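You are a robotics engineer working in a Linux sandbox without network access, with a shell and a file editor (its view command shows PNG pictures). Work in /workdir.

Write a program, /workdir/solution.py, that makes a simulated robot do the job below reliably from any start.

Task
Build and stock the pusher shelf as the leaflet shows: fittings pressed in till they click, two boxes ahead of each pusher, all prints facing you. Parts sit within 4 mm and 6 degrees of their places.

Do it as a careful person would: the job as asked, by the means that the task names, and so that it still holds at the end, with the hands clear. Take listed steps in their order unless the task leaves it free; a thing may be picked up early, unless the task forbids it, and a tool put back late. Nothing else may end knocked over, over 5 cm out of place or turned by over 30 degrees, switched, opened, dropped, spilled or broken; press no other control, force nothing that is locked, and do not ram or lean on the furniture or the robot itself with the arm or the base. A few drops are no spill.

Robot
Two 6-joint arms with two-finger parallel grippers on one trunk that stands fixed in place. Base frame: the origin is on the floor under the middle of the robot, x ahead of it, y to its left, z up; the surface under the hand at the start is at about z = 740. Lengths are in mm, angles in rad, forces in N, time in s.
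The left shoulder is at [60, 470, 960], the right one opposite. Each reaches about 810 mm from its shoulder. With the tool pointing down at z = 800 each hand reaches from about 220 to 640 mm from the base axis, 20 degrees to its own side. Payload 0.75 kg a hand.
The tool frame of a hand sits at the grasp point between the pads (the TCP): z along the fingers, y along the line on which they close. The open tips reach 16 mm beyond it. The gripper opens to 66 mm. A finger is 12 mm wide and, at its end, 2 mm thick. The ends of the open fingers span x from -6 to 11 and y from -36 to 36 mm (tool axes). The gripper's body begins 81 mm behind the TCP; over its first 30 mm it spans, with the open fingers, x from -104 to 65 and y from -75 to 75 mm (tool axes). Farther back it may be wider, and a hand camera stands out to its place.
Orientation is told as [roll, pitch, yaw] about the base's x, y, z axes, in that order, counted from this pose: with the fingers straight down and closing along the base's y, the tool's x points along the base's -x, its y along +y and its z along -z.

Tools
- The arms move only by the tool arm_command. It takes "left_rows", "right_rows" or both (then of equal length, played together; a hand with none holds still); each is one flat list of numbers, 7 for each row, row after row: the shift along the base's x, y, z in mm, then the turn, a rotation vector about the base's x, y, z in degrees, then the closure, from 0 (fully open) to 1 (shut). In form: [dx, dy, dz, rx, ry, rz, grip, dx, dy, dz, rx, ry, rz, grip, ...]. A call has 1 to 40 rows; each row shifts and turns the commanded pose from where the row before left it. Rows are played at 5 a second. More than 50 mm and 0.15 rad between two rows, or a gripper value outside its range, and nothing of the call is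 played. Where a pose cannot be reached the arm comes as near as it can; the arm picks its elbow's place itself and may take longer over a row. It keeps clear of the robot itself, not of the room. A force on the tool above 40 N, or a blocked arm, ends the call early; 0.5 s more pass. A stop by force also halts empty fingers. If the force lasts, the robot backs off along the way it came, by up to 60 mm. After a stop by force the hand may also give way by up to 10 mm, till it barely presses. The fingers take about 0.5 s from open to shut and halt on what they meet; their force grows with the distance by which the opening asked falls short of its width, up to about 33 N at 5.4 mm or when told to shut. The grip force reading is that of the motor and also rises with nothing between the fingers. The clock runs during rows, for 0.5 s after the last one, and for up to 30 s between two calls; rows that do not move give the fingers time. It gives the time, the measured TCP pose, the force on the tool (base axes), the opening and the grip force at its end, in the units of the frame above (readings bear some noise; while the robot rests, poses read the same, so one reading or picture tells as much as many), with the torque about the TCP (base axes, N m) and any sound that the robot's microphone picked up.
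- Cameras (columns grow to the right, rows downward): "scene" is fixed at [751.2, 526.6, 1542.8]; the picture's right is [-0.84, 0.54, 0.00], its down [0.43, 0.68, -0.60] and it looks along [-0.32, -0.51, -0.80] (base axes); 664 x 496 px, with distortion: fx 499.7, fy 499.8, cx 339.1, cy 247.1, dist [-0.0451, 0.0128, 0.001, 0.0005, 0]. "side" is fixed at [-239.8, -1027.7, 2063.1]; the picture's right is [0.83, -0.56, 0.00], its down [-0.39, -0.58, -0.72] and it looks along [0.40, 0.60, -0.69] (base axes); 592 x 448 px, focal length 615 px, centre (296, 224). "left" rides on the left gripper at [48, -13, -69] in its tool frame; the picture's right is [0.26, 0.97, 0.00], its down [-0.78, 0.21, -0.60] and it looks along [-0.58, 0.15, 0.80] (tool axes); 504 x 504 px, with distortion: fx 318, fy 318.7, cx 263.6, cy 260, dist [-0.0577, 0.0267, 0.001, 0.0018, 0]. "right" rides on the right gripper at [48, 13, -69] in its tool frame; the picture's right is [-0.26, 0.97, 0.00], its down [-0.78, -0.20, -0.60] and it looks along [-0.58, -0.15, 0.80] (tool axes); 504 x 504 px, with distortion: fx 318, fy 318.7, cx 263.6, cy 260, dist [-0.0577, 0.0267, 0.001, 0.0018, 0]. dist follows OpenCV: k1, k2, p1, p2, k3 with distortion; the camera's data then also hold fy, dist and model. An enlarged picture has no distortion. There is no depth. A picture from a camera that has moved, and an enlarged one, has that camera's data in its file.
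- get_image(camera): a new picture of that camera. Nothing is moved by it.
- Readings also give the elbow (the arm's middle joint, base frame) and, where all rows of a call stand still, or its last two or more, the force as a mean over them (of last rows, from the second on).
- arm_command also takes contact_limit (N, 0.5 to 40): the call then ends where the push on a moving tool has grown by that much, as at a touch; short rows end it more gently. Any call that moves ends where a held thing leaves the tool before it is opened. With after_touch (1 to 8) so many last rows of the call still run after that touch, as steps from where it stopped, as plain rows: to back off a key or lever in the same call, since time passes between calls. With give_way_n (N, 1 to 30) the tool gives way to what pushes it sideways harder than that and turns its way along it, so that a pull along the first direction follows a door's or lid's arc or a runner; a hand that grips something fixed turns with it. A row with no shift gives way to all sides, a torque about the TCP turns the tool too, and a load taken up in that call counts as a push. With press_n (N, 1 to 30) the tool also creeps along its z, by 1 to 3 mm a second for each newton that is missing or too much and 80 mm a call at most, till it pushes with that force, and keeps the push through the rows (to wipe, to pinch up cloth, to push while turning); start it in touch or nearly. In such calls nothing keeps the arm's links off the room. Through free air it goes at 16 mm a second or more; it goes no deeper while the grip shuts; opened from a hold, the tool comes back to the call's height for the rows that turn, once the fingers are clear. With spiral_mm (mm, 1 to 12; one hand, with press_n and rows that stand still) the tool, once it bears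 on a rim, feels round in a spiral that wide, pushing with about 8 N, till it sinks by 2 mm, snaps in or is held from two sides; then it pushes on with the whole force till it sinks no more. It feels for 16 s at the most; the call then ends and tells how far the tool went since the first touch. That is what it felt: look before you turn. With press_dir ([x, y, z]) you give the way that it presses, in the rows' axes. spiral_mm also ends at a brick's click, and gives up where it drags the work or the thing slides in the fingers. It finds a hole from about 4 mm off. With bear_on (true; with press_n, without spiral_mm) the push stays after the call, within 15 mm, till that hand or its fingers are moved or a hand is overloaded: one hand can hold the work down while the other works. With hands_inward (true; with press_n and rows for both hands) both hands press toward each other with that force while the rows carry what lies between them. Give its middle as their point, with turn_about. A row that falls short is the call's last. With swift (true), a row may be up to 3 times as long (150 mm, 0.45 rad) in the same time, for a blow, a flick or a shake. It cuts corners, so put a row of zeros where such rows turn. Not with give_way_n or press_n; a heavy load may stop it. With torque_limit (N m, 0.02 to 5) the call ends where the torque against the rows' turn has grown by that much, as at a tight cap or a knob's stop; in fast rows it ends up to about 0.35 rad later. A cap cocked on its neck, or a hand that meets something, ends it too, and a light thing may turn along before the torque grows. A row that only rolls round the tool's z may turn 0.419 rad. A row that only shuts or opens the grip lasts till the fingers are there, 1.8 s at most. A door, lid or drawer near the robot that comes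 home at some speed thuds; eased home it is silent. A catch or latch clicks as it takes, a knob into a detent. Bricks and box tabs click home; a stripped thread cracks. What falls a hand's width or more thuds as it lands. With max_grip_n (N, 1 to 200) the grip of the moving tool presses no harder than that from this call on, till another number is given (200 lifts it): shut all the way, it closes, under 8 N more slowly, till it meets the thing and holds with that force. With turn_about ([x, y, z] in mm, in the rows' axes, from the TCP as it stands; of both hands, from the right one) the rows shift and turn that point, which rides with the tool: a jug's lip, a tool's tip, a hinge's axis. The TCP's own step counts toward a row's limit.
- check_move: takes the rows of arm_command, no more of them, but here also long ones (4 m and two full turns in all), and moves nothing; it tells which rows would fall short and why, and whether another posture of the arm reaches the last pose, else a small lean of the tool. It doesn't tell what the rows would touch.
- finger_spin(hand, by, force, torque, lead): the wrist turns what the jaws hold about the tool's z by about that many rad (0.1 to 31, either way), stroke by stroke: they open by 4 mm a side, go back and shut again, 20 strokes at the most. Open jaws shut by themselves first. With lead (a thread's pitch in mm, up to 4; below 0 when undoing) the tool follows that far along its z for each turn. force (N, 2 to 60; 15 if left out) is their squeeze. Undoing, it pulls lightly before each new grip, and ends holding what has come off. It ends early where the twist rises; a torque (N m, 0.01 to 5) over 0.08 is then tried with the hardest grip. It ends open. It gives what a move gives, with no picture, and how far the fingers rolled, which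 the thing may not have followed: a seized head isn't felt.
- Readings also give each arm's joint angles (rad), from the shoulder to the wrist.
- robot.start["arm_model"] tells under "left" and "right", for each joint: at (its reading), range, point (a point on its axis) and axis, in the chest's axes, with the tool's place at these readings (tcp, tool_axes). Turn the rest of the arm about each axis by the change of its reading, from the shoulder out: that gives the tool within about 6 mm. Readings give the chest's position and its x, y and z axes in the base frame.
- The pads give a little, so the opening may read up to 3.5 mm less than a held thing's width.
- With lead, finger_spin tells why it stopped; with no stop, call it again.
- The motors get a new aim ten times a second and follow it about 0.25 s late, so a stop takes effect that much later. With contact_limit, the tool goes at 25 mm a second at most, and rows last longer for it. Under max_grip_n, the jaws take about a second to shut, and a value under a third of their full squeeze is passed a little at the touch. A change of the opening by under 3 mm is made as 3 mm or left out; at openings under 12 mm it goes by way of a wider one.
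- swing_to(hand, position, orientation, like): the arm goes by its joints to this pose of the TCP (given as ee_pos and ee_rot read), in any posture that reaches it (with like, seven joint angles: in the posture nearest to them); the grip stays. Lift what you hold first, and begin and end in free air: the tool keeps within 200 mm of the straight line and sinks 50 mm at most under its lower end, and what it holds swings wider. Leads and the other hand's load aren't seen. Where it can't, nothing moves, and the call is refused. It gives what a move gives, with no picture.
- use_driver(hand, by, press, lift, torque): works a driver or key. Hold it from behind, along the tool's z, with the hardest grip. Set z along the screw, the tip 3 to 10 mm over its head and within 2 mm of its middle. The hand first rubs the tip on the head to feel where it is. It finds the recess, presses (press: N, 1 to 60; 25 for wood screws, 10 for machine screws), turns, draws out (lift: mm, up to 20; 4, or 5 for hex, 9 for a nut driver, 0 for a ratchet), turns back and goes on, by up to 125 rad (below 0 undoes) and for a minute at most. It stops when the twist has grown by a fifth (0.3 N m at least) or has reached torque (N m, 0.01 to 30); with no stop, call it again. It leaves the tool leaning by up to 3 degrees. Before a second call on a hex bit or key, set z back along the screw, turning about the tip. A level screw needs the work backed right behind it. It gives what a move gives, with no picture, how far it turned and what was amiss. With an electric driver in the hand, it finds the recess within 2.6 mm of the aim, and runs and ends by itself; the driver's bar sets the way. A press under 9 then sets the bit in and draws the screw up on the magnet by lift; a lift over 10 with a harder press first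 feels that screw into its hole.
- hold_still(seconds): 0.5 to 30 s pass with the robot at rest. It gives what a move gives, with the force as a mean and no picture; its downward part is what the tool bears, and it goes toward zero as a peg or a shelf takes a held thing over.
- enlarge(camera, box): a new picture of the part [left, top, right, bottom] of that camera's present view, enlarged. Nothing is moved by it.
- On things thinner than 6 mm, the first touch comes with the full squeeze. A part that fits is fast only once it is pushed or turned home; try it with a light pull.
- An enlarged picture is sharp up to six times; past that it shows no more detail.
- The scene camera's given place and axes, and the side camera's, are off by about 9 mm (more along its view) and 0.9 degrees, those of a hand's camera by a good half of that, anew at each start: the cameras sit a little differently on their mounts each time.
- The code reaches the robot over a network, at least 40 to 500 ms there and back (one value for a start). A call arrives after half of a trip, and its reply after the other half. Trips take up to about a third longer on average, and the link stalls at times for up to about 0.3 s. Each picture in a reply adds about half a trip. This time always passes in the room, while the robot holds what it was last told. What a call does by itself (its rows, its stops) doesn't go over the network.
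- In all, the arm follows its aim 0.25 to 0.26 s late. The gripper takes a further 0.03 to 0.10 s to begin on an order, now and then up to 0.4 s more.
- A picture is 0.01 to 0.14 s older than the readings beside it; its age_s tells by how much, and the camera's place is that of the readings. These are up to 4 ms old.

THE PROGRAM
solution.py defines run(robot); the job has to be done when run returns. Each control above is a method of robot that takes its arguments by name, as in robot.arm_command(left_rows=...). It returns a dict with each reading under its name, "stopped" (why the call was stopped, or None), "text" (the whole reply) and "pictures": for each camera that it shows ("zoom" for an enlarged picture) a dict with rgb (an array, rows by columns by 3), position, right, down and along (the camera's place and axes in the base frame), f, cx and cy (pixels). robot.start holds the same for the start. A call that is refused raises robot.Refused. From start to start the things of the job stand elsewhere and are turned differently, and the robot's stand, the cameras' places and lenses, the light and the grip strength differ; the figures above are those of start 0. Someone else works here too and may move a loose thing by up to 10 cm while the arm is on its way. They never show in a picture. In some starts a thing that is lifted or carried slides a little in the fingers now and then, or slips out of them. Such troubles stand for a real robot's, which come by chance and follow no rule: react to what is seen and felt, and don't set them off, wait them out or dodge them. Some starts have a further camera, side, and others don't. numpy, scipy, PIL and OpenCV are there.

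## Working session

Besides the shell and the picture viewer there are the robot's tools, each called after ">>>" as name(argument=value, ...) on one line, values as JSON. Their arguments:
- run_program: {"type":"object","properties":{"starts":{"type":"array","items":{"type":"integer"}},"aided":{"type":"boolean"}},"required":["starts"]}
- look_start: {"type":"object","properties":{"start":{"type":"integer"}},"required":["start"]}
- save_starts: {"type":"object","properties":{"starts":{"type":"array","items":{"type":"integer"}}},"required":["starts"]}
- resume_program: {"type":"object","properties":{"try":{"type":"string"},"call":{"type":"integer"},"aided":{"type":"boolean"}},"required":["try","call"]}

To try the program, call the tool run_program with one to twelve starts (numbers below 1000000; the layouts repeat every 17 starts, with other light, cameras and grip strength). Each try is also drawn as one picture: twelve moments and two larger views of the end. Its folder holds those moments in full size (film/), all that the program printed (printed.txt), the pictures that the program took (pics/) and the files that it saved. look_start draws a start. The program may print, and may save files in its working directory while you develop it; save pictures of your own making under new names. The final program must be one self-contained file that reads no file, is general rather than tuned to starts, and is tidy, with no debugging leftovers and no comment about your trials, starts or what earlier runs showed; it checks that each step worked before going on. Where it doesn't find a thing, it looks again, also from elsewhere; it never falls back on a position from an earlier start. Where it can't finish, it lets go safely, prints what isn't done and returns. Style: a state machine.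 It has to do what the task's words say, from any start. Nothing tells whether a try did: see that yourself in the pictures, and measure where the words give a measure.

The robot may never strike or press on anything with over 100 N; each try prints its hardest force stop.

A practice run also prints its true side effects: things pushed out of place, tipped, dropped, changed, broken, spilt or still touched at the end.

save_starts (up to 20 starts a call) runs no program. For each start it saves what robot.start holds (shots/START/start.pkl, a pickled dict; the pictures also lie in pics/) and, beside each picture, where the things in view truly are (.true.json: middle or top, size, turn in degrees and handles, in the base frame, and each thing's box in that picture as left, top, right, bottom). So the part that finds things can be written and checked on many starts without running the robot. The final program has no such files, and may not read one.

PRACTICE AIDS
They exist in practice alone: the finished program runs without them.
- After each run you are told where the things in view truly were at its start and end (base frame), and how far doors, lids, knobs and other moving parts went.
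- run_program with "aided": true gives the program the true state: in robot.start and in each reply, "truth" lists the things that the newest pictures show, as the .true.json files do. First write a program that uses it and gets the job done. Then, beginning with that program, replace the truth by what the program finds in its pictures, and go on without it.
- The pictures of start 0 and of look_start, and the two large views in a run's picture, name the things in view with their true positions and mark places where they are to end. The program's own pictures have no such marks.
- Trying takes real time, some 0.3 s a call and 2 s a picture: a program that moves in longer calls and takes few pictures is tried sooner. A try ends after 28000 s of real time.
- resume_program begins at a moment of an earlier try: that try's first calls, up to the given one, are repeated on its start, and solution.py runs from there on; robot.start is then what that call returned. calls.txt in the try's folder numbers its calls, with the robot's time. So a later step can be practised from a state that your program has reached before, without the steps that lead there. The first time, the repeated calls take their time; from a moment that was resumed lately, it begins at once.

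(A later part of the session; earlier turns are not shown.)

```bash
cd /workdir && cat src/f_eyes.py && cat src/a_geometry.py
```

```text
# ----------------------------------------------------------------------------------------------- looking

FIXED = np.zeros(6)
ON_TABLE = np.array([4, 4, 0, 0, 0, 0.04])
IN_SLOT = np.array([3, 2, 1, 0.04, 0.04, 0.02])
IN_HAND = np.array([2.5, 0.4, 2.5, 0.04, 0.08, 0.015])
JOINT_DRIFT = np.array([0.003, 0.003, 0.003, 0.006, 0.006, 0.006])
FAR, NEAR = (26, 16, 9, 5, 3), (10, 6, 3, 3)
FOUND, SURE = 0.3, 0.45

# Viewpoints of the left arm, mirrored for the right: x, y, azimuth, elevation, distance and roll.
DECK_VIEWS = ((0, 0, -10, 45, 380, 25), (0, 0, -85, 48, 340, -20), (0, 0, -125, 58, 350, 0), (0, 0, -45, 70, 330, 40))
CLOSE_VIEWS = ((0, 0, -30, 80, 360, 0), (0, 0, 15, 58, 340, 0), (0, 0, -85, 58, 340, 0))
TABLE_VIEWS = ((370, 60, -25, 78, 370, 0), (560, 60, -35, 62, 400, 0), (330, 330, 0, 80, 400, 0), (600, 340, 0, 68, 410, 0),
               (480, 430, -75, 85, 400, 0), (480, 230, -80, 62, 370, 0), (480, 330, 70, 65, 360, 0))
TABLE_REGION = np.array([[190.0, -520.0], [850.0, 580.0]])


class Eyes:
    """Takes pictures with the hand cameras and brings the world up to date from them."""

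    def __init__(self, link, world):
        self.link, self.world, self.arms = link, world, world.arms

    def look(self, arm, target=None, radius=110.0):
        """A view from where the hand is; with a target, the part around it enlarged."""
        if target is None:
            picture = self.link.call("get_image", camera=arm.side)["pictures"][arm.side]
        else:
            lens = self.link.robot.start["pictures"][arm.side]
            x, y, depth = apply(invert(arm.tool @ arm.mount), target)
            size = min(lens["rgb"].shape[:2])
            half = np.clip(radius * lens["f"] / depth, 45, size / 2)
            column, row = np.clip(np.array([x, y]) * lens["f"] / depth + [lens["cx"], lens["cy"]], half, size - half)
            box = [int(edge) for edge in (column - half, row - half, column + half, row + half)]
            picture = self.link.call("enlarge", camera=arm.side, box=box)["pictures"]["zoom"]
        view, other = View(picture, arm), self.arms[OTHER[arm.side]]
        view.others = arm_blocks(other.side, other.joints, other.width)
        return view

    def measure(self, views, freedoms, reaches, steady=None):
        """Fits things, each with its freedom, and the drift of the joints, except those of a steady arm.

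        Gives the share of each outline that fits.  Nothing is changed if the first thing is not there.
        """
        world, things = self.world, list(freedoms)
        starts = np.array([world.local_pose(thing) for thing in things])
        pivots = shift(*np.transpose([TIP if thing in world.holders else thing.shape.hull.at(start).corners().mean((0, 1))
                                      for thing, start in zip(things, starts)]))
        spreads = np.array([FIXED if side == steady else JOINT_DRIFT for side in self.arms] + list(freedoms.values()))
        initial = np.array([arm.offsets - arm.usual_offsets for arm in self.arms.values()] + [FIXED] * len(things))
        free = spreads > 0

        def place(values):
            motions = initial.copy()
            motions[free] = values
            for arm, drift in zip(self.arms.values(), motions):
                arm.offsets = arm.usual_offsets + drift
            for view in views:
                arm = self.arms[view.side]
                view.pose = tool_pose(arm.side, view.joints + arm.offsets) @ arm.mount
            world.set_local_poses(dict(zip(things, pivots @ twist(motions[2:]) @ invert(pivots) @ starts)))

        around = [thing for thing in world.things if thing not in freedoms]
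        match = fit(views, things, place, spreads[free], reaches, around, initial=initial[free])
        shares = {thing: share(match, index) for index, thing in enumerate(things)}
        if shares[things[0]] < FOUND:
            place(initial[free])
        world.set_local_poses({thing: start for thing, start in zip(things[1:], starts[1:])
                               if shares[thing] < (FOUND if thing in world.holders else SURE)})
        return shares

    def freedom(self, thing):
        if thing in self.world.holders:
            return IN_HAND
        if thing in self.world.built and thing.kind in CLICKING:
            return FIXED
        return IN_SLOT if thing.base else ON_TABLE

    def landmarks(self, views, *things):
        """Things, and the others near them that the views show, each with its freedom."""
        hulls = join([thing.hull for thing in things])
        near = [thing for thing in self.world.things if thing.kind != "leaflet" and thing.hull.gap(hulls, 80) < 80
                and any(view.shows(thing.hull.corners()).any() for view in views)]
        return {thing: self.freedom(thing) for thing in (*things, *near)}

    def catch(self, views, thing):
        """Tries a thing at several poses near its own, as it may have slid, and keeps the one that fits best."""
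        world = self.world
        steady = OTHER[world.holders[thing].side] if thing in world.holders else None
        freedoms = {thing: 1.5 * self.freedom(thing), **{rider: FIXED for rider in world.things if rider.base is thing}}

        def present():
            return world.local_pose(thing), [arm.offsets for arm in self.arms.values()]

        def restore(pose, offsets):
            for arm, own in zip(self.arms.values(), offsets):
                arm.offsets = own
            world.set_local_poses({thing: pose})

        pose, offsets = best = present()
        least = FOUND
        for slide in thing.shape.slides:
            restore(pose @ shift(*slide), offsets)
            found = self.measure(views, freedoms, FAR, steady)[thing] - 0.09 * slide.any()
            if found > least:
                least, best = found, present()
        restore(*best)

    def confirm(self, views, *things, afresh=False):
        """Measures things among their neighbours; it is trouble if one is not about where it was."""
        shares = dict.fromkeys(things, 0) if afresh else self.measure(views, self.landmarks(views, *things), NEAR)
        doubtful = [thing for thing in things if shares[thing] < SURE]
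        for thing in doubtful:
            self.catch(views, thing.base or thing)
        if doubtful:
            shares = self.measure(views, self.landmarks(views, *things), NEAR)
        for thing in things:
            if shares[thing] < FOUND:
                raise Trouble(f"the {thing.kind} is not where it was")

    # -- finding things

    def find(self, views, wanted, region, toppled=False):
        """Searches a region for things that are not known yet, as many of each kind as are wanted."""
        world, wanted = self.world, Counter(wanted)
        chart = Chart([view.without(world.things) for view in views], *region)
        guesses = [guess for kind, count in wanted.items() for guess in
                   candidates(chart, kind, SHAPES[kind].rests[:None if toppled or kind == "divider" else 1], 2 * count + 2)]
        for merit, thing in sorted(guesses, key=lambda guess: -guess[0]):
            known = join([other.hull for other in world.things if other.kind != "leaflet"])
            if merit > FOUND and wanted[thing.kind] > 0 and thing.hull.gap(known, 5) > -3:
                wanted[thing.kind] -= 1
                world.things.append(thing if thing.kind in BOX_LOOKS else polished(chart.views, thing))

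    def audit(self, views):
        """Checks the things that the views show: forgets the parts that are gone, and finds deck and stand anew."""
        world = self.world
        for thing in (world.deck, world.stand, *world.loose):
            shown = [view for view in best_views(views, thing) if view.shows(thing.hull.corners()).mean() > 0.7]
            if len(shown) < 2:
                continue
            if thing in (world.deck, world.stand):
                self.catch(shown, thing)
                if self.measure(shown, self.landmarks(shown, thing), NEAR)[thing] < SURE:
                    self.follow(views, thing)
            elif self.measure(shown, self.landmarks(shown, thing), NEAR)[thing] * (0.5 + likeness(shown, thing)) < SURE:
                world.things.remove(thing)

    def follow(self, views, base):
        """Looks for the deck or the stand near its old place; what it carries goes along."""
        world = self.world
        chart = Chart(views, base.pose[:2, 3] - 260, base.pose[:2, 3] + 260)
        merit, found = max(candidates(chart, "slab" if base is world.deck else "stand", [np.eye(4)], 3),
                           key=lambda guess: guess[0], default=(0, None))
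        if merit > FOUND:
            world.set_local_poses({base: found.pose @ turn(Z, np.pi * (found.pose[:2, X] @ base.pose[:2, X] < 0))})

    def find_stand_parts(self, views):
        """Finds which way round the stand is, by its flag, and what it holds."""
        stand = self.world.stand

        def yellowness(pose):
            card = apply(pose @ IN_STAND["flag"], [(x, 0, z) for x in (-12, 0, 12) for z in (35, 55, 75)])
            return sum((view.shows(card) & hues(view.image)["yellow"][tuple(view.project(card).astype(int).clip(0, 500).T[::-1])]).sum()
                       for view in views)

        stand.pose = max((stand.pose, stand.pose @ turn(Z, np.pi)), key=yellowness)
        self.world.expect_in_stand(IN_STAND)

    def find_leaflet(self, views):
        """The leaflet's board stands behind the deck; if it is not seen, it is taken to be right behind it."""
        world = self.world
        back, (x, y) = world.deck.hull.corners()[..., X].max(), world.deck.pose[:2, 3]
        chart = Chart([view.without(world.things) for view in views], (x + 60, y - 200), (x + 330, y + 200))
        boards = [Thing("leaflet", on_table(*pose[:2, 3], FACING_ROBOT + wrap(2 * (yaw_of(pose) - FACING_ROBOT)) / 2))
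                  for pose in chart.search("leaflet", np.eye(4), 4)]
        guesses = [(share(settle(best_views(views, board, 5), board, reaches=(20, 12, 7, 4, 3))), board) for board in boards]
        guesses = [(found, board) for found, board in guesses if found > 0.45 and board.pose[X, 3] > back]
        world.things.append(max(guesses, key=lambda guess: guess[0])[1] if guesses
                            else Thing("leaflet", on_table(back + 50, y, FACING_ROBOT)))

    def recalibrate(self, views, reaches):
        things = [thing for thing in self.world.things if thing.kind in ("deck", "stand", *BOX_LOOKS)]
        fit(views, things, *calibration(self.arms, views, things, 0.5), reaches)
        for arm in self.arms.values():
            arm.usual_offsets = arm.offsets
"""Builds and stocks the pusher shelf.

The hand cameras are first calibrated on the fingers and the joints on the shelf deck.  All things are
kept as sets of blocks, which serve to find them in pictures and to keep the arms clear of them.  The
right arm builds; the left arm brings what lies on its side and watches each part go in.  The steps are
the states of the class Job, at the end of the file.

Lengths are in mm and angles in rad.  A pose is a 4 x 4 matrix; most functions take stacks of them.
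In a thing's own frame X runs to its right, Y to its back and Z up from its underside.
"""
import copy
import itertools
from collections import Counter, namedtuple

import cv2
import numpy as np
from scipy.ndimage import gaussian_filter1d
from scipy.optimize import least_squares
from scipy.spatial.transform import Rotation

DEG = np.pi / 180
X, Y, Z = 0, 1, 2
TABLE = 740.0


class Trouble(Exception):
    """A step did not work out as planned."""


# ---------------------------------------------------------------------------------------------- geometry

def shift(x=0.0, y=0.0, z=0.0):
    pose = np.zeros(np.broadcast(x, y, z).shape + (4, 4)) + np.eye(4)
    pose[..., X, 3], pose[..., Y, 3], pose[..., Z, 3] = x, y, z
    return pose


def turn(axis, angle):
    pose = np.zeros(np.shape(angle) + (4, 4)) + np.eye(4)
    i, j = (axis + 1) % 3, (axis + 2) % 3
    pose[..., i, i] = pose[..., j, j] = np.cos(angle)
    pose[..., j, i], pose[..., i, j] = np.sin(angle), -np.sin(angle)
    return pose


def make_pose(rotation, position):
    pose = shift(*np.moveaxis(np.asarray(position, float), -1, 0))
    pose[..., :3, :3] = rotation
    return pose


def on_table(x, y, yaw):
    return shift(x, y, TABLE) @ turn(Z, yaw)


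def yaw_of(pose):
    return np.arctan2(pose[..., Y, X], pose[..., X, X])


def wrap(angle):
    return (angle + np.pi) % (2 * np.pi) - np.pi


def invert(pose):
    rotation = np.swapaxes(pose[..., :3, :3], -1, -2)
    return make_pose(rotation, -(rotation @ pose[..., :3, 3:])[..., 0])


def apply(pose, points):
    """Points, given in a frame, as seen from outside it: one pose and many points, or the reverse."""
    points = np.asarray(points, float)
    if pose.ndim == 2:
        return points @ pose[:3, :3].T + pose[:3, 3]
    return (pose[..., :3, :3] @ points[..., None])[..., 0] + pose[..., :3, 3]


def twist(motion):
    """The pose for a shift and a rotation vector."""
    motion = np.array(motion, float)
    return make_pose(Rotation.from_rotvec(motion[..., 3:]).as_matrix(), motion[..., :3])


def difference(start, end):
    """The shift and the rotation vector, in outer axes, that lead from one pose to another."""
    rotation = end[..., :3, :3] @ np.swapaxes(start[..., :3, :3], -1, -2)
    return np.concatenate([end[..., :3, 3] - start[..., :3, 3], Rotation.from_matrix(rotation).as_rotvec()], -1)


def between(start, end, count):
    """Poses on the straight way from start to end, both included."""
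    steps = np.linspace(0, 1, count + 1)[:, None] * difference(start, end)
    return make_pose(Rotation.from_rotvec(steps[:, 3:]).as_matrix() @ start[:3, :3], start[:3, 3] + steps[:, :3])


def norm(vectors):
    return np.linalg.norm(vectors, axis=-1)


def unit(vectors):
    return vectors / np.maximum(norm(vectors)[..., None], 1e-9)


# -------------------------------------------------------------------------------------------- kinematics

SIGN = {"left": 1.0, "right": -1.0}
SHOULDER = {"left": np.array([60.0, 470.0, 960.0]), "right": np.array([60.0, -470.0, 960.0])}
UPPER_ARM, ELBOW_OFFSET, FOREARM, HAND_LENGTH = 300.0, 59.55, 300.0, 199.7
JOINT_LOW = np.array([-2.0, -1.7, 0.58, -2.9, 0.25, -2.93])
JOINT_HIGH = np.array([2.6, 1.15, 2.95, 2.9, 2.08, 2.93])
TOOL_DOWN = turn(Y, np.pi)
TIP = np.array([3.4, 0.0, 16.0])
FULL_OPENING = 66.0


def link_poses(side, joints):
    """Poses of the upper arm, the forearm, the wrist and the tool."""
    q, mirror = np.moveaxis(joints, -1, 0), -SIGN[side]
    upper = shift(*SHOULDER[side]) @ turn(Z, mirror * q[0]) @ turn(Y, q[1])
    fore = upper @ shift(ELBOW_OFFSET, 0, UPPER_ARM) @ turn(Y, q[2])
    wrist = fore @ shift(z=FOREARM) @ turn(Z, mirror * q[3]) @ turn(Y, q[4])
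    return upper, fore, wrist, wrist @ turn(Z, mirror * q[5]) @ shift(z=HAND_LENGTH)


def tool_pose(side, joints):
    return link_poses(side, joints)[3]


def solve_joints(side, tool):
    """Joint angles for a tool pose, elbow up; an arm that is too short comes out stretched."""
    mirror = -SIGN[side]
    wrist = tool[..., :3, 3] - tool[..., :3, Z] * HAND_LENGTH - SHOULDER[side]
    upper, slant = np.hypot(UPPER_ARM, ELBOW_OFFSET), np.arctan2(ELBOW_OFFSET, UPPER_ARM)
    bend = np.arccos(np.clip((norm(wrist) ** 2 - upper ** 2 - FOREARM ** 2) / (2 * upper * FOREARM), -1, 1))
    waist = np.arctan2(wrist[..., Y], wrist[..., X])
    lift = (np.arctan2(norm(wrist[..., :2]), wrist[..., Z]) - slant
            - np.arctan2(FOREARM * np.sin(bend), upper + FOREARM * np.cos(bend)))
    rest = turn(Y, -lift - bend - slant) @ turn(Z, -waist) @ tool
    return np.stack([mirror * waist, lift, bend + slant, mirror * np.arctan2(rest[..., Y, Z], rest[..., X, Z]),
                     np.arccos(np.clip(rest[..., Z, Z], -1, 1)),
                     mirror * np.arctan2(rest[..., Z, Y], -rest[..., Z, X])], -1)


def joint_room(joints):
    """How far the joint nearest to an end of its working range is from it; below zero when beyond."""
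    return np.minimum(joints - JOINT_LOW, JOINT_HIGH - joints).min(-1)


def raised(side, tool, height):
    """A tool pose lifted, and drawn toward the shoulder as far as the arm's length demands."""
    wrist = apply(tool, (0, 0, -HAND_LENGTH)) + (0, 0, height) - SHOULDER[side]
    excess = np.maximum(norm(wrist[..., :2]) - np.sqrt(590.0 ** 2 - wrist[..., Z] ** 2), 0)
    return shift(*np.moveaxis(-excess[..., None] * unit(wrist[..., :2]), -1, 0), height) @ tool


def jacobian(side, joints, point):
    """How each joint shifts a point of the tool frame and turns the tool."""
    poses = tool_pose(side, joints + np.vstack([np.zeros(6), 1e-5 * np.eye(6)])) @ shift(*point)
    return difference(poses[0], poses[1:]).T / 1e-5
```

```bash
cd /workdir && cat src/e_plan.py
```

```text
# ---------------------------------------------------------------------------------------------- planning

BUILDER, HELPER = "right", "left"
OTHER = {"left": "right", "right": "left"}
HOME = {side: solve_joints(side, shift(330, 400 * SIGN[side], 1040) @ TOOL_DOWN) for side in SIGN}
FACING_ROBOT = -90 * DEG
UNFIT = -1000.0

Leg = namedtuple("Leg", "side grip target")
Plan = namedtuple("Plan", "score thing step legs")


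def levelled(tools):
    """Tool poses rolled about the fingertips until these are at one height, and kept above the table."""
    roll = np.arctan(tools[..., Z, Y] / np.minimum(tools[..., Z, Z], -1e-6))
    tips = tools @ shift(*TIP) @ turn(X, -roll)
    return shift(z=np.maximum(TABLE - 1 - tips[..., Z, 3] + 4.8 * abs(tips[..., Z, X]), 0)) @ tips @ shift(*-TIP)


def one_grip(family, index):
    return family._replace(pose=family.pose[index], merit=family.merit[index])


class World:
    """Where everything is, and what the arms can do among it."""

    def __init__(self, arms):
        self.arms = arms
        self.deck = self.stand = None
        self.things = []
        self.bounds = np.array([[200.0, -520.0], [850.0, 580.0]])
        self.random = np.random.default_rng(0)

    @property
    def holders(self):
        return {arm.load.thing: arm for arm in self.arms.values() if arm.load}

    @property
    def built(self):
        return [thing for thing in self.things if thing.base and thing.base is self.deck]

    @property
    def loose(self):
        """The parts that are still to be built in and that no hand holds."""
        wanted = {step.kind for step in STEPS}
        return [thing for thing in self.things if thing.kind in wanted and thing not in (*self.built, *self.holders)]

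    def local_pose(self, thing):
        """A thing's pose in the frame of what carries it: a tool, a base or the table."""
        return self.holders[thing].load.pose if thing in self.holders else thing.seat if thing.base else thing.pose

    def set_local_poses(self, poses):
        """Sets such poses, and moves held and seated things along with what carries them."""
        for thing, pose in poses.items():
            thing.pose = pose
        for thing, arm in self.holders.items():
            arm.load = arm.load._replace(pose=poses.get(thing, arm.load.pose))
            thing.pose = arm.tool @ arm.load.pose
        for thing in self.things:
            if thing.base:
                thing.put_on(thing.base, poses.get(thing, thing.seat))

    def on_deck(self, thing):
        return invert(self.deck.pose) @ thing.pose

    def expect_in_stand(self, kinds):
        for kind in kinds:
            self.things.append(Thing(kind, None))
            self.things[-1].put_on(self.stand, IN_STAND[kind])

    def obstacles(self, *left_out):
        """The things, what may stand beyond them to either side, and the plate that the arms stand on."""
        (_, right), (_, left) = self.bounds
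        beyond = blocks(BLACK, (200, 1000, right - 400, right - 45, TABLE, TABLE + 90),
                        (200, 1000, left + 45, left + 400, TABLE, TABLE + 40))
        return join([thing.hull for thing in self.things if thing not in (*left_out, *self.holders)]) + beyond + ROBOT_PLATE

    # -- single poses and ways between them

    def rate(self, side, ways, opening, obstacles, touched=None):
        """How good each way (a row of tool poses) is: the room around the hand, in the joints, and little lean."""
        joints = solve_joints(side, ways)
        room = joint_room(joints).min(1)
        scores = np.full(len(ways), UNFIT)
        fit_ones = np.flatnonzero((room > 0) & (ways[:, :, Z, Z].max(1) < -0.6))
        body = arm_blocks(side, joints[fit_ones], opening)
        gap = body.gap(obstacles, 8).min(1, initial=8)
        clear = (gap > 0.5) & (HAND.at(ways[fit_ones]).gap(TABLE_TOP + self.deck.hull, 6).min(1, initial=6) > 5)
        if touched:
            clear &= body.gap(touched, 2).min(1, initial=2) > 1
        lean = np.arccos(-ways[fit_ones, -1, Z, Z].clip(-1, 1))
        scores[fit_ones] = np.where(clear, 4 * np.sqrt(abs(gap)) + 20 * np.minimum(room[fit_ones], 0.3) - 7 * lean, UNFIT)
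        return scores

    def route(self, arm, goal):
        """Joint angles that lead the arm clear of everything to its goal, or None."""
        side, start = arm.side, arm.joints
        obstacles = self.obstacles() + TABLE_TOP + self.arms[OTHER[side]].blocks().grown(20)
        ends = np.array([start, goal])
        tools, end_gaps = tool_pose(side, ends), arm.blocks(ends).gap(obstacles, 25)

        def is_clear(first, last, care):
            joints = np.linspace(first, last, int(abs(last - first).max() / 0.03) + 2)
            away = norm(apply(tool_pose(side, joints), TIP)[:, None] - apply(tools, TIP))
            needed = np.minimum(18 * care, (end_gaps - 3 + 0.25 * care * away).min(1))
            return (arm.blocks(joints).gap(obstacles, 20) >= needed).all()

        def exits(end, tool, care):
            options = solve_joints(side, np.array([raised(side, tool @ shift(z=-back), height) for back, height
                                                   in ((0, 40), (0, 90), (0, 150), (80, 0), (80, 70))]))
            return [end] + [joints for joints in options if joint_room(joints) > -0.1 and is_clear(end, joints, care)]

        for care in (1, 0.45):
            pairs = list(itertools.product(*(exits(end, tool, care) for end, tool in zip(ends, tools))))
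            ways = [[start, first, *via, last, goal] for first, last in pairs
                    for via in ([], [HOME[side]], [(HOME[side] + (first + last) / 2) / 2])]
            for way in sorted(ways, key=lambda way: norm(np.diff(way, axis=0) * [3, 3, 3, 1, 1, 0.5]).sum()):
                if all(is_clear(first, last, care) for first, last in zip(way[1:-2], way[2:-1])):
                    return [last for first, last in zip(way, way[1:]) if abs(last - first).max() > 1e-4] or [goal]
        return None

    def viewpoint(self, arm, target, azimuth, elevation, distance, roll=0.0, points=None, also=NOTHING):
        """Joint angles from which the hand's camera sees the target about as asked, and sees these points."""
        tried = np.array(list(itertools.product((0, -15, 15, -30, 30, -50, 50), (0, -10, 10, -20, 20), (0, -50, 50, 110), (0, -35, 35))))
        azimuths, elevations, distances, rolls = (tried + (azimuth, elevation, distance, roll)).T
        cameras = (shift(*target) @ turn(Z, azimuths * DEG) @ turn(Y, elevations * DEG) @ shift(x=-distances)
                   @ turn(X, rolls * DEG) @ turn(Y, -18 * DEG) @ make_pose([[0, 0, 1], [1, 0, 0], [0, 1, 0]], (0, 0, 0)))
        joints = solve_joints(arm.side, cameras @ invert(arm.mount))
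        costs = norm(tried * [1, 1.3, 0.25, 0.6])
        obstacles = self.obstacles() + TABLE_TOP + also.grown(15)
        best, least = None, np.inf
        for k in (k for k in np.argsort(costs) if joint_room(joints[k]) > 0.08):
            if costs[k] >= least:
                break
            if arm.blocks(joints[k]).gap(obstacles, 31) > 30:
                hidden = 0
                if points is not None:
                    rays = points - cameras[k, :3, 3]
                    scene = join([thing.parts for thing in self.things]) + also
                    hidden = (scene.trace(cameras[k, :3, 3], unit(rays))[0] < norm(rays) - 3).mean()
                if costs[k] + 120 * hidden < least:
                    best, least = joints[k], costs[k] + 120 * hidden
        return best

    def touch(self, side, thing, point, slide=(0, 0, 0)):
        """The best grip, with its merit, for the shut fingertips to press on a point of a thing and slide it."""
        place = apply(thing.pose, point)
        toward = np.arctan2(*(place - SHOULDER[side])[1::-1])
        way, lean, spin = np.array(list(itertools.product((0, -30, 30), range(0, 51, 5), range(0, 360, 20)))).T * DEG
        tips = turn(Z, toward + way) @ turn(Y, -lean) @ turn(Z, spin) @ TOOL_DOWN
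        tools = shift(*place[:2], place[Z] + 4.8 * abs(tips[:, Z, X])) @ tips @ shift(*-TIP)
        under = thing.shape.hull.at(shift(z=-4) @ thing.pose)
        scores = self.rate(side, np.stack([shift(z=30) @ tools, tools], 1), 0, self.obstacles(thing, self.deck), under)
        scores += np.minimum(self.rate(side, shift(*slide) @ tools[:, None], 0, self.obstacles(thing, self.deck)), 0)
        thinnest = thing.shape.hull.halves[-1, :2].argmin()
        if thing.shape.hull.halves[-1, thinnest] < 3 and thing.pose[Z, Z] > 0.9:
            scores += UNFIT * (abs(tools[:, :3, Y] @ thing.pose[:3, thinnest]) > 0.45)
        scores -= 8 * lean + 0.5 * abs(solve_joints(side, tools)[:, 5] - self.arms[side].joints[5])
        return Grip(invert(thing.pose) @ tools[scores.argmax()], 0, 0, scores.max())

    # -- grips

    def pick_scores(self, side, thing, pose, wanted=None):
        """For each family of grips, how well each (wanted) one takes the thing at this pose."""
        scores, obstacles = [], self.obstacles(thing)
        for k, family in enumerate(GRIPS[thing.kind]):
            tools = pose @ family.pose
            chosen = (abs(tools[:, Z, Y]) < 0.2) & (tools[:, Z, Z] < -0.6) & (True if wanted is None else wanted[k] > UNFIT / 2)
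            ways = shift(z=np.array([50, 22, 0])) @ levelled(tools[chosen])[:, None]
            scores.append(np.full(len(tools), UNFIT))
            scores[k][chosen] = family.merit[chosen] + self.rate(side, ways, family.opening, obstacles, thing.shape.hull.at(pose))
        return scores

    def seat_scores(self, thing, step, flip):
        """The same for bringing the thing to its seat."""
        poses = self.deck.pose @ way_in(step) @ turn(Z, flip)
        yielding = [other for other in self.built if (step.kind, other.kind) == ("fence", "track")
                    or step.kind == "strip" or step.kind in BOX_LOOKS and abs(other.seat - step.seat)[X, 3] < 5]
        obstacles = self.obstacles(thing, self.deck, *yielding)
        scores = [np.full(len(family.pose), UNFIT) for family in GRIPS[thing.kind]]
        for k, family in enumerate(GRIPS[thing.kind][:2 if thing.kind == "track" else 1]):
            scores[k] = family.merit + self.rate(BUILDER, poses @ family.pose[:, None], family.width + 7, obstacles)
        return scores

    @staticmethod
    def best_grip(thing, *score_lists):
        sums = [sum(scores) for scores in zip(*score_lists)]
        k = int(np.argmax([scores.max() for scores in sums]))
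        return sums[k].max(), one_grip(GRIPS[thing.kind][k], sums[k].argmax())

    @staticmethod
    def good_grips(thing, scores, count):
        ranked = sorted(((score, k, i) for k, family in enumerate(scores) for i, score in enumerate(family)
                         if score > UNFIT / 2), reverse=True)
        return [(score, one_grip(GRIPS[thing.kind][k], i)) for score, k, i in ranked[:count]]

    # -- whole transfers

    def spots(self, thing, up, obstacles, sides):
        """Free places within these arms' reach where the thing could lie with a given side up, the best first."""
        places = self.random.uniform(*self.bounds, (12000, 2))
        reaches = np.array([norm(places - SHOULDER[side][:2]) for side in sides])
        yaws = self.random.integers(0, 4, len(places)) * np.pi / 2 + self.random.choice([0, 0, 0, -0.3, 0.3, 0.75], len(places))
        poses = on_table(*places.T, yaws) @ max(thing.shape.rests, key=lambda rest: rest[Z, :3] @ up)
        corners = np.array([apply(poses, corner)[:, :2] for corner in thing.shape.hull.corners().reshape(-1, 3)])
        inside = ((corners >= self.bounds[0]) & (corners <= self.bounds[1])).all((0, 2)) & (reaches.max(0) < 700)
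        gaps = thing.shape.hull.at(poses[inside]).gap(obstacles, 30)
        costs = np.maximum(reaches, 540).sum(0)[inside] + 0.1 * norm(places[inside] - thing.pose[:2, 3]) - 3 * gaps
        return [poses[inside][k] for k in np.argsort(costs)[:1500] if gaps[k] > 11]

    def plan_by_table(self, thing, seats=None, keep_out=NOTHING):
        """Puts the thing down where the builder can take it for its seat; without seats, just out of the way."""
        best = Plan(UNFIT, thing, None, [])
        for side in SIGN:
            picks = self.pick_scores(side, thing, thing.pose)
            if max(map(np.max, picks)) < UNFIT / 2:
                continue
            tested = 0
            for pose in self.spots(thing, thing.pose[Z, :3], self.obstacles(thing) + keep_out, (side, BUILDER if seats else side))[:400]:
                score, grip = self.best_grip(thing, picks, self.pick_scores(side, thing, pose, picks))
                if seats and score > best.score:
                    score = min(score, max(self.best_grip(thing, seat, self.pick_scores(BUILDER, thing, pose, seat))[0] for seat in seats))
                if score > best.score:
                    best = Plan(score, thing, None, [Leg(side, grip, pose)])
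                tested += best.score > UNFIT / 2
                if tested > 50:
                    break
        return best

    def plan_put_down(self, arm):
        """Gets rid of what an arm holds: back into the stand, or onto a free place."""
        thing, grip, _ = arm.load
        obstacles = self.obstacles(thing)
        slots = [self.stand.pose @ IN_STAND[thing.kind]] if thing.kind in IN_STAND else []
        for poses in (slots, self.spots(thing, -grip.pose[:3, Z], obstacles, [arm.side])):
            tools = np.array(poses).reshape(-1, 1, 4, 4) @ grip.pose
            scores = self.rate(arm.side, shift(z=np.array([50, 22, 0])) @ tools, grip.opening, obstacles)
            if scores.max(initial=UNFIT) > UNFIT / 2:
                return Plan(scores.max(), thing, None, [Leg(arm.side, grip, poses[scores.argmax()])])
        raise Trouble(f"there is no place to put the {thing.kind} down")

    def plan_drag(self, thing):
        """Draws a flat thing with a fingertip to where a hand can take it."""
        best = Plan(UNFIT, thing, None, [])
        middle = thing.shape.hull.poses[-1, :3, 3] + thing.shape.hull.halves[-1] * np.round(thing.pose[Z, :3])
        for side, bearing, length in itertools.product(SIGN, np.arange(0, 360, 20) * DEG, (50, 90, 130, 170)):
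            slide = length * np.array([np.cos(bearing), np.sin(bearing), 0])
            poses = between(thing.pose, shift(*slide) @ thing.pose, 8)
            gaps = thing.shape.hull.at(poses).gap(self.obstacles(thing), 25)
            score = max(map(np.max, self.pick_scores(side, thing, poses[-1]))) + 0.3 * gaps[2:].min() - length / 40
            if score > best.score and gaps.min() > min(8, gaps[0] - 1):
                grip = self.touch(side, thing, middle, slide)
                if grip.merit > UNFIT / 2:
                    best = Plan(score, thing, None, [Leg(side, grip, poses)])
        return best

    def meeting(self, thing, grips):
        """The best pose in the air for the thing to pass between hands with these grips, and its score."""
        left, right = (grips[side].pose[:3, Z] for side in ("left", "right"))
        down, across = unit(left + right), unit(right - left)
        upright = make_pose([np.cross(across, -down), across, -down], (0, 0, 0))
        middle = np.mean([apply(grip.pose, TIP) for grip in grips.values()], 0)
        x, y, yaw, pitch, roll = np.array(list(itertools.product(
            (380, 470), (-40, 40), (-0.7, -0.35, 0, 0.35, 0.7), (0, -0.35, -0.7), (-0.4, 0, 0.4)))).T
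        poses = shift(x, y, TABLE + 190) @ turn(Z, yaw) @ turn(Y, pitch) @ turn(X, roll) @ upright @ shift(*-middle)
        joints = {side: solve_joints(side, (poses @ grip.pose)[:, None] @ shift(z=np.array([0, -70]))) for side, grip in grips.items()}
        room = np.minimum(*(joint_room(way).min(1) for way in joints.values()))
        for k in (k for k in np.argsort(-room)[:6] if room[k] > 0.05):
            bodies = [arm_blocks(side, joints[side][k, 0], grips[side].opening) for side in SIGN]
            if (bodies[0].gap(bodies[1], 8) > 7
                    and (bodies[0] + bodies[1] + thing.shape.hull.at(poses[k])).gap(self.obstacles(thing), 26) > 25):
                return 20 * min(room[k], 0.3), poses[k]
        return UNFIT, None

    def handovers(self, thing, giver, held, taken):
        """Ways to pass the thing from one of the held grips to one of the taken ones: score, both grips, pose."""
        pairs = []
        for (first, give), (second, take) in itertools.product(held, taken):
            if -0.5 < give.pose[:3, Z] @ take.pose[:3, Z] < 0.62 and norm(apply(give.pose, TIP) - apply(take.pose, TIP)) > 25:
                pairs.append((first + second, give, take))
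        found = []
        for score, give, take in sorted(pairs, key=lambda pair: -pair[0])[:400]:
            hands = [(fingers(grip.opening) + HAND).at(grip.pose) for grip in (give, take)]
            gap = hands[0].gap(hands[1], 25)
            if gap > 10:
                room, pose = self.meeting(thing, {giver: give, OTHER[giver]: take})
                if pose is not None:
                    found.append((score + room + 0.3 * gap - 13.5, give, take, pose))
                if len(found) > 12:
                    break
        return found

    def plan_by_hand(self, thing, step, picks, seat, flip):
        """Passes the thing from the helper to the builder; if need be from the builder to the helper first."""
        target = step.seat @ turn(Z, flip)
        finals = self.good_grips(thing, seat, 40)
        plans = [Plan(score, thing, step, [Leg(HELPER, give, pose), Leg(BUILDER, take, target)]) for score, give, take, pose
                 in self.handovers(thing, HELPER, self.good_grips(thing, picks[HELPER], 80), finals)]
        if not plans and max(map(np.max, picks[BUILDER])) > UNFIT / 2:
            every = self.good_grips(thing, [family.merit + self.random.uniform(8, 14, len(family.merit))
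                                            for family in GRIPS[thing.kind]], 400)
            for score, middle, take, second in self.handovers(thing, HELPER, every, finals[:10]):
                plans += [Plan(min(score, other) - 5, thing, step,
                               [Leg(BUILDER, give, first), Leg(HELPER, middle, second), Leg(BUILDER, take, target)])
                          for other, give, _, first in self.handovers(thing, BUILDER, self.good_grips(thing, picks[BUILDER], 40), [(12, middle)])]
        return max(plans, key=lambda plan: plan.score, default=Plan(UNFIT, thing, step, []))

    def plan_part(self, steps, things, direct_only=False):
        """The best plan to bring one of the things toward the seat of one of the steps."""
        flips = (0, np.pi) if things[0].kind in REVERSIBLE else (0,)
        seats = [(step, flip, self.seat_scores(things[0], step, flip)) for step in steps for flip in flips]
        seats = [entry for entry in seats if max(map(np.max, entry[2])) > UNFIT / 2]
        picks = {thing: {side: self.pick_scores(side, thing, thing.pose) for side in SIGN} for thing in things}
        plans = [Plan(UNFIT, None, None, [])]
        for thing, (step, flip, seat) in itertools.product(things, seats):
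            score, grip = self.best_grip(thing, picks[thing][BUILDER], seat)
            plans.append(Plan(score, thing, step, [Leg(BUILDER, grip, step.seat @ turn(Z, flip))]))
        for thing in sorted(things, key=lambda thing: -max(map(np.max, picks[thing][HELPER] + picks[thing][BUILDER]))):
            if direct_only or not seats or max(plan.score for plan in plans) > 14:
                break
            first = [entry for entry in seats if entry[0] is seats[0][0]]
            if thing.pose[Z, Z] > 0.9 and thing.kind not in IN_STAND:
                plan = self.plan_by_table(thing, [seat for _, _, seat in first])
                plans.append(plan._replace(score=plan.score - 4 - 10 * thing.moves))
            if max(plan.score for plan in plans) < 14:
                for step, flip, seat in first:
                    plan = self.plan_by_hand(thing, step, picks[thing], seat, flip)
                    plans.append(plan._replace(score=plan.score - 8))
        if seats and not direct_only and max(plan.score for plan in plans) < UNFIT / 2:
            plans += [self.plan_drag(thing) for thing in things if thing.hull.corners()[..., Z].max() < TABLE + 20]
        best = max(plans, key=lambda plan: plan.score)
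        return best if best.score > UNFIT / 2 else None

    # -- the deck's place

    @staticmethod
    def stretch(deck_poses):
        """How far the builder has to reach for the far side of the deck."""
        return norm(apply(deck_poses, (DIVIDER_X[0], -10, 0))[..., :2] - SHOULDER[BUILDER][:2])

    @property
    def deck_is_placed(self):
        """Whether it faces the robot within reach; once the building is under way, more is let pass."""
        stretch, askew, gap = (680, 12 * DEG, -5) if len(self.built) > 3 else (655, 4 * DEG, 8)
        return (self.stretch(self.deck.pose) < stretch and abs(wrap(yaw_of(self.deck.pose) - FACING_ROBOT)) < askew
                and self.deck.hull.gap(self.stand.hull, 20) > gap)

    def deck_way(self):
        """Poses that slide and turn the deck to a place within reach; for each, the things in its way."""
        (x, y), yaw = self.deck.pose[:2, 3], yaw_of(self.deck.pose)
        angle = wrap(FACING_ROBOT - yaw)
        hull = self.deck.shape.hull
        fixed = join([thing.hull for thing in self.things if thing.kind in ("stand", "leaflet")])
        loose = [thing for thing in self.loose if not thing.base]
        grid = np.array(list(itertools.product(np.arange(380, 660, 12.0), np.arange(-240, 140, 15.0))))
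        goals = on_table(*grid.T, FACING_ROBOT)
        ends = grid[(self.stretch(goals) < 642) & (hull.at(goals).gap(fixed, 25) > 22)]
        pivots = np.array([[x, y]])
        if abs(angle) > 12 * DEG:
            turning = hull.at(on_table(grid[:, :1], grid[:, 1:], yaw + np.linspace(0, angle, 9))).gap(fixed, 30).min(1)
            pivots = np.concatenate([pivots, grid[turning > min(12, turning.max() - 2)]])

        def way(pivot, end):
            marks = np.array([(x, y, yaw), (*pivot, yaw), (*pivot, yaw + angle), (*end, yaw + angle)])
            marks = marks[[0, 3]] if len(pivots) == 1 else marks
            return on_table(*np.concatenate([marks[:1]] + [np.linspace(a, b, int(norm((b - a) * [1, 1, 145]) / 12) + 2)[1:]
                                                            for a, b in zip(marks, marks[1:])]).T)

        def length(pivot, end):
            return norm(pivot - (x, y)) + norm(end - pivot) + 0.8 * max(self.stretch(on_table(*end, FACING_ROBOT)), 600)

        options = [(pivot, end) for pivot in pivots for end in sorted(ends, key=lambda end: length(pivot, end))[:60 // len(pivots) + 2]]
        best, least = None, np.inf
        for pivot, end in sorted(options, key=lambda option: length(*option))[:300]:
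            poses = way(pivot, end)
            swept = hull.at(poses)
            gaps = swept.gap(fixed, 8)
            if length(pivot, end) < least and gaps.min() >= min(7, gaps[0] - 1):
                gaps = np.array([swept.gap(thing.hull, 14) for thing in loose])
                blocked = gaps < np.minimum(13, gaps[:, :1] - 1)
                cost = length(pivot, end) + sum((50 if thing.kind == "track" else 110) * row.any() for thing, row in zip(loose, blocked))
                if cost < least:
                    best, least = (poses, [[loose[i] for i in np.flatnonzero(column)] for column in blocked.T]), cost
        if best is None:
            raise Trouble("there is no room to bring the deck within reach")
        return best

    def plan_stroke(self, poses):
        """The hand and grip that take the deck farthest along these poses, and the poses that they manage."""
        riders = join([thing.shape.hull.at(thing.seat) for thing in self.built])
        obstacles, plans = self.obstacles(self.deck, *self.built), []
        for side, family in itertools.product(SIGN, GRIPS["deck"]):
            usable = np.flatnonzero((fingers(family.opening) + HAND).at(family.pose).gap(riders, 3) > 2)
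            ways = poses @ family.pose[usable, None]
            counts = np.cumprod(joint_room(solve_joints(side, ways)) > 0.05, 1).sum(1)
            marks = np.linspace(0, np.maximum(counts - 1, 0), 7, axis=1).astype(int)
            ways, ends = ways[np.arange(len(ways))[:, None], marks], poses[marks[:, -1]]
            levers, travel = apply(ways[:, 0], TIP)[:, :2] - poses[0, :2, 3], unit(ends[:, :2, 3] - poses[0, :2, 3])
            askew = (abs(levers[:, X] * travel[:, Y] - levers[:, Y] * travel[:, X])
                     + 2 * norm(levers) * np.minimum(abs(wrap(yaw_of(ends) - yaw_of(poses[0]))), 0.4))
            scores = 0.5 * self.rate(side, np.concatenate([shift(z=40) @ ways[:, :1], ways], 1), family.opening, obstacles)
            scores += 14 * counts / len(poses) + family.merit[usable] - askew / 8 + UNFIT * (counts < min(4, len(poses)))
            plans += [Plan(scores[k], self.deck, None, [Leg(side, one_grip(family, usable[k]), poses[:counts[k]])])
                      for k in np.flatnonzero(scores > UNFIT / 4)]
        return max(plans, key=lambda plan: plan.score, default=None)

    def plan_clearing(self, things, keep_out):
        """Takes one of the things out of a zone, or else takes away a box that fills its only place."""
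        boxes = [thing for thing in self.loose if thing.kind in BOX_LOOKS]
        for thing in things:
            plan = self.plan_by_table(thing, keep_out=keep_out)
            if plan.score > UNFIT / 2:
                return plan
        for thing, box in itertools.product(things, boxes):
            if box is not thing and box.moves < 2:
                without = copy.copy(self)
                without.things = [other for other in self.things if other is not box]
                wish = without.plan_by_table(thing, keep_out=keep_out)
                if wish.score > UNFIT / 2:
                    places = [thing.shape.hull.at(pose).grown(15) for pose in (thing.pose, wish.legs[0].target)]
                    plan = self.plan_by_table(box, keep_out=keep_out + join(places))
                    if plan.score > UNFIT / 2:
                        return plan
        return None

    def plan_deck(self, track_steps):
        """What to do next to get the deck to its place: slide it, or clear its way."""
        poses, blockers = self.deck_way()
        free = next((k for k, things in enumerate(blockers) if things), len(poses))
        if free == len(poses):
            return self.plan_stroke(poses)
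        in_the_way = list(dict.fromkeys(thing for things in blockers for thing in things))
        tracks = [thing for thing in in_the_way if thing.kind == "track"]
        squared = abs(wrap(yaw_of(poses[0]) - FACING_ROBOT)) < 6 * DEG
        seating = self.plan_part(track_steps, tracks, direct_only=True) if tracks and squared else None
        if seating and seating.score > 25:
            return seating
        swept = join([self.deck.shape.hull.at(pose).grown(4) for pose in (*poses[::2], poses[-1])])
        return self.plan_clearing(in_the_way, swept) or free > 4 and self.plan_stroke(poses[:free - 1]) or seating
```

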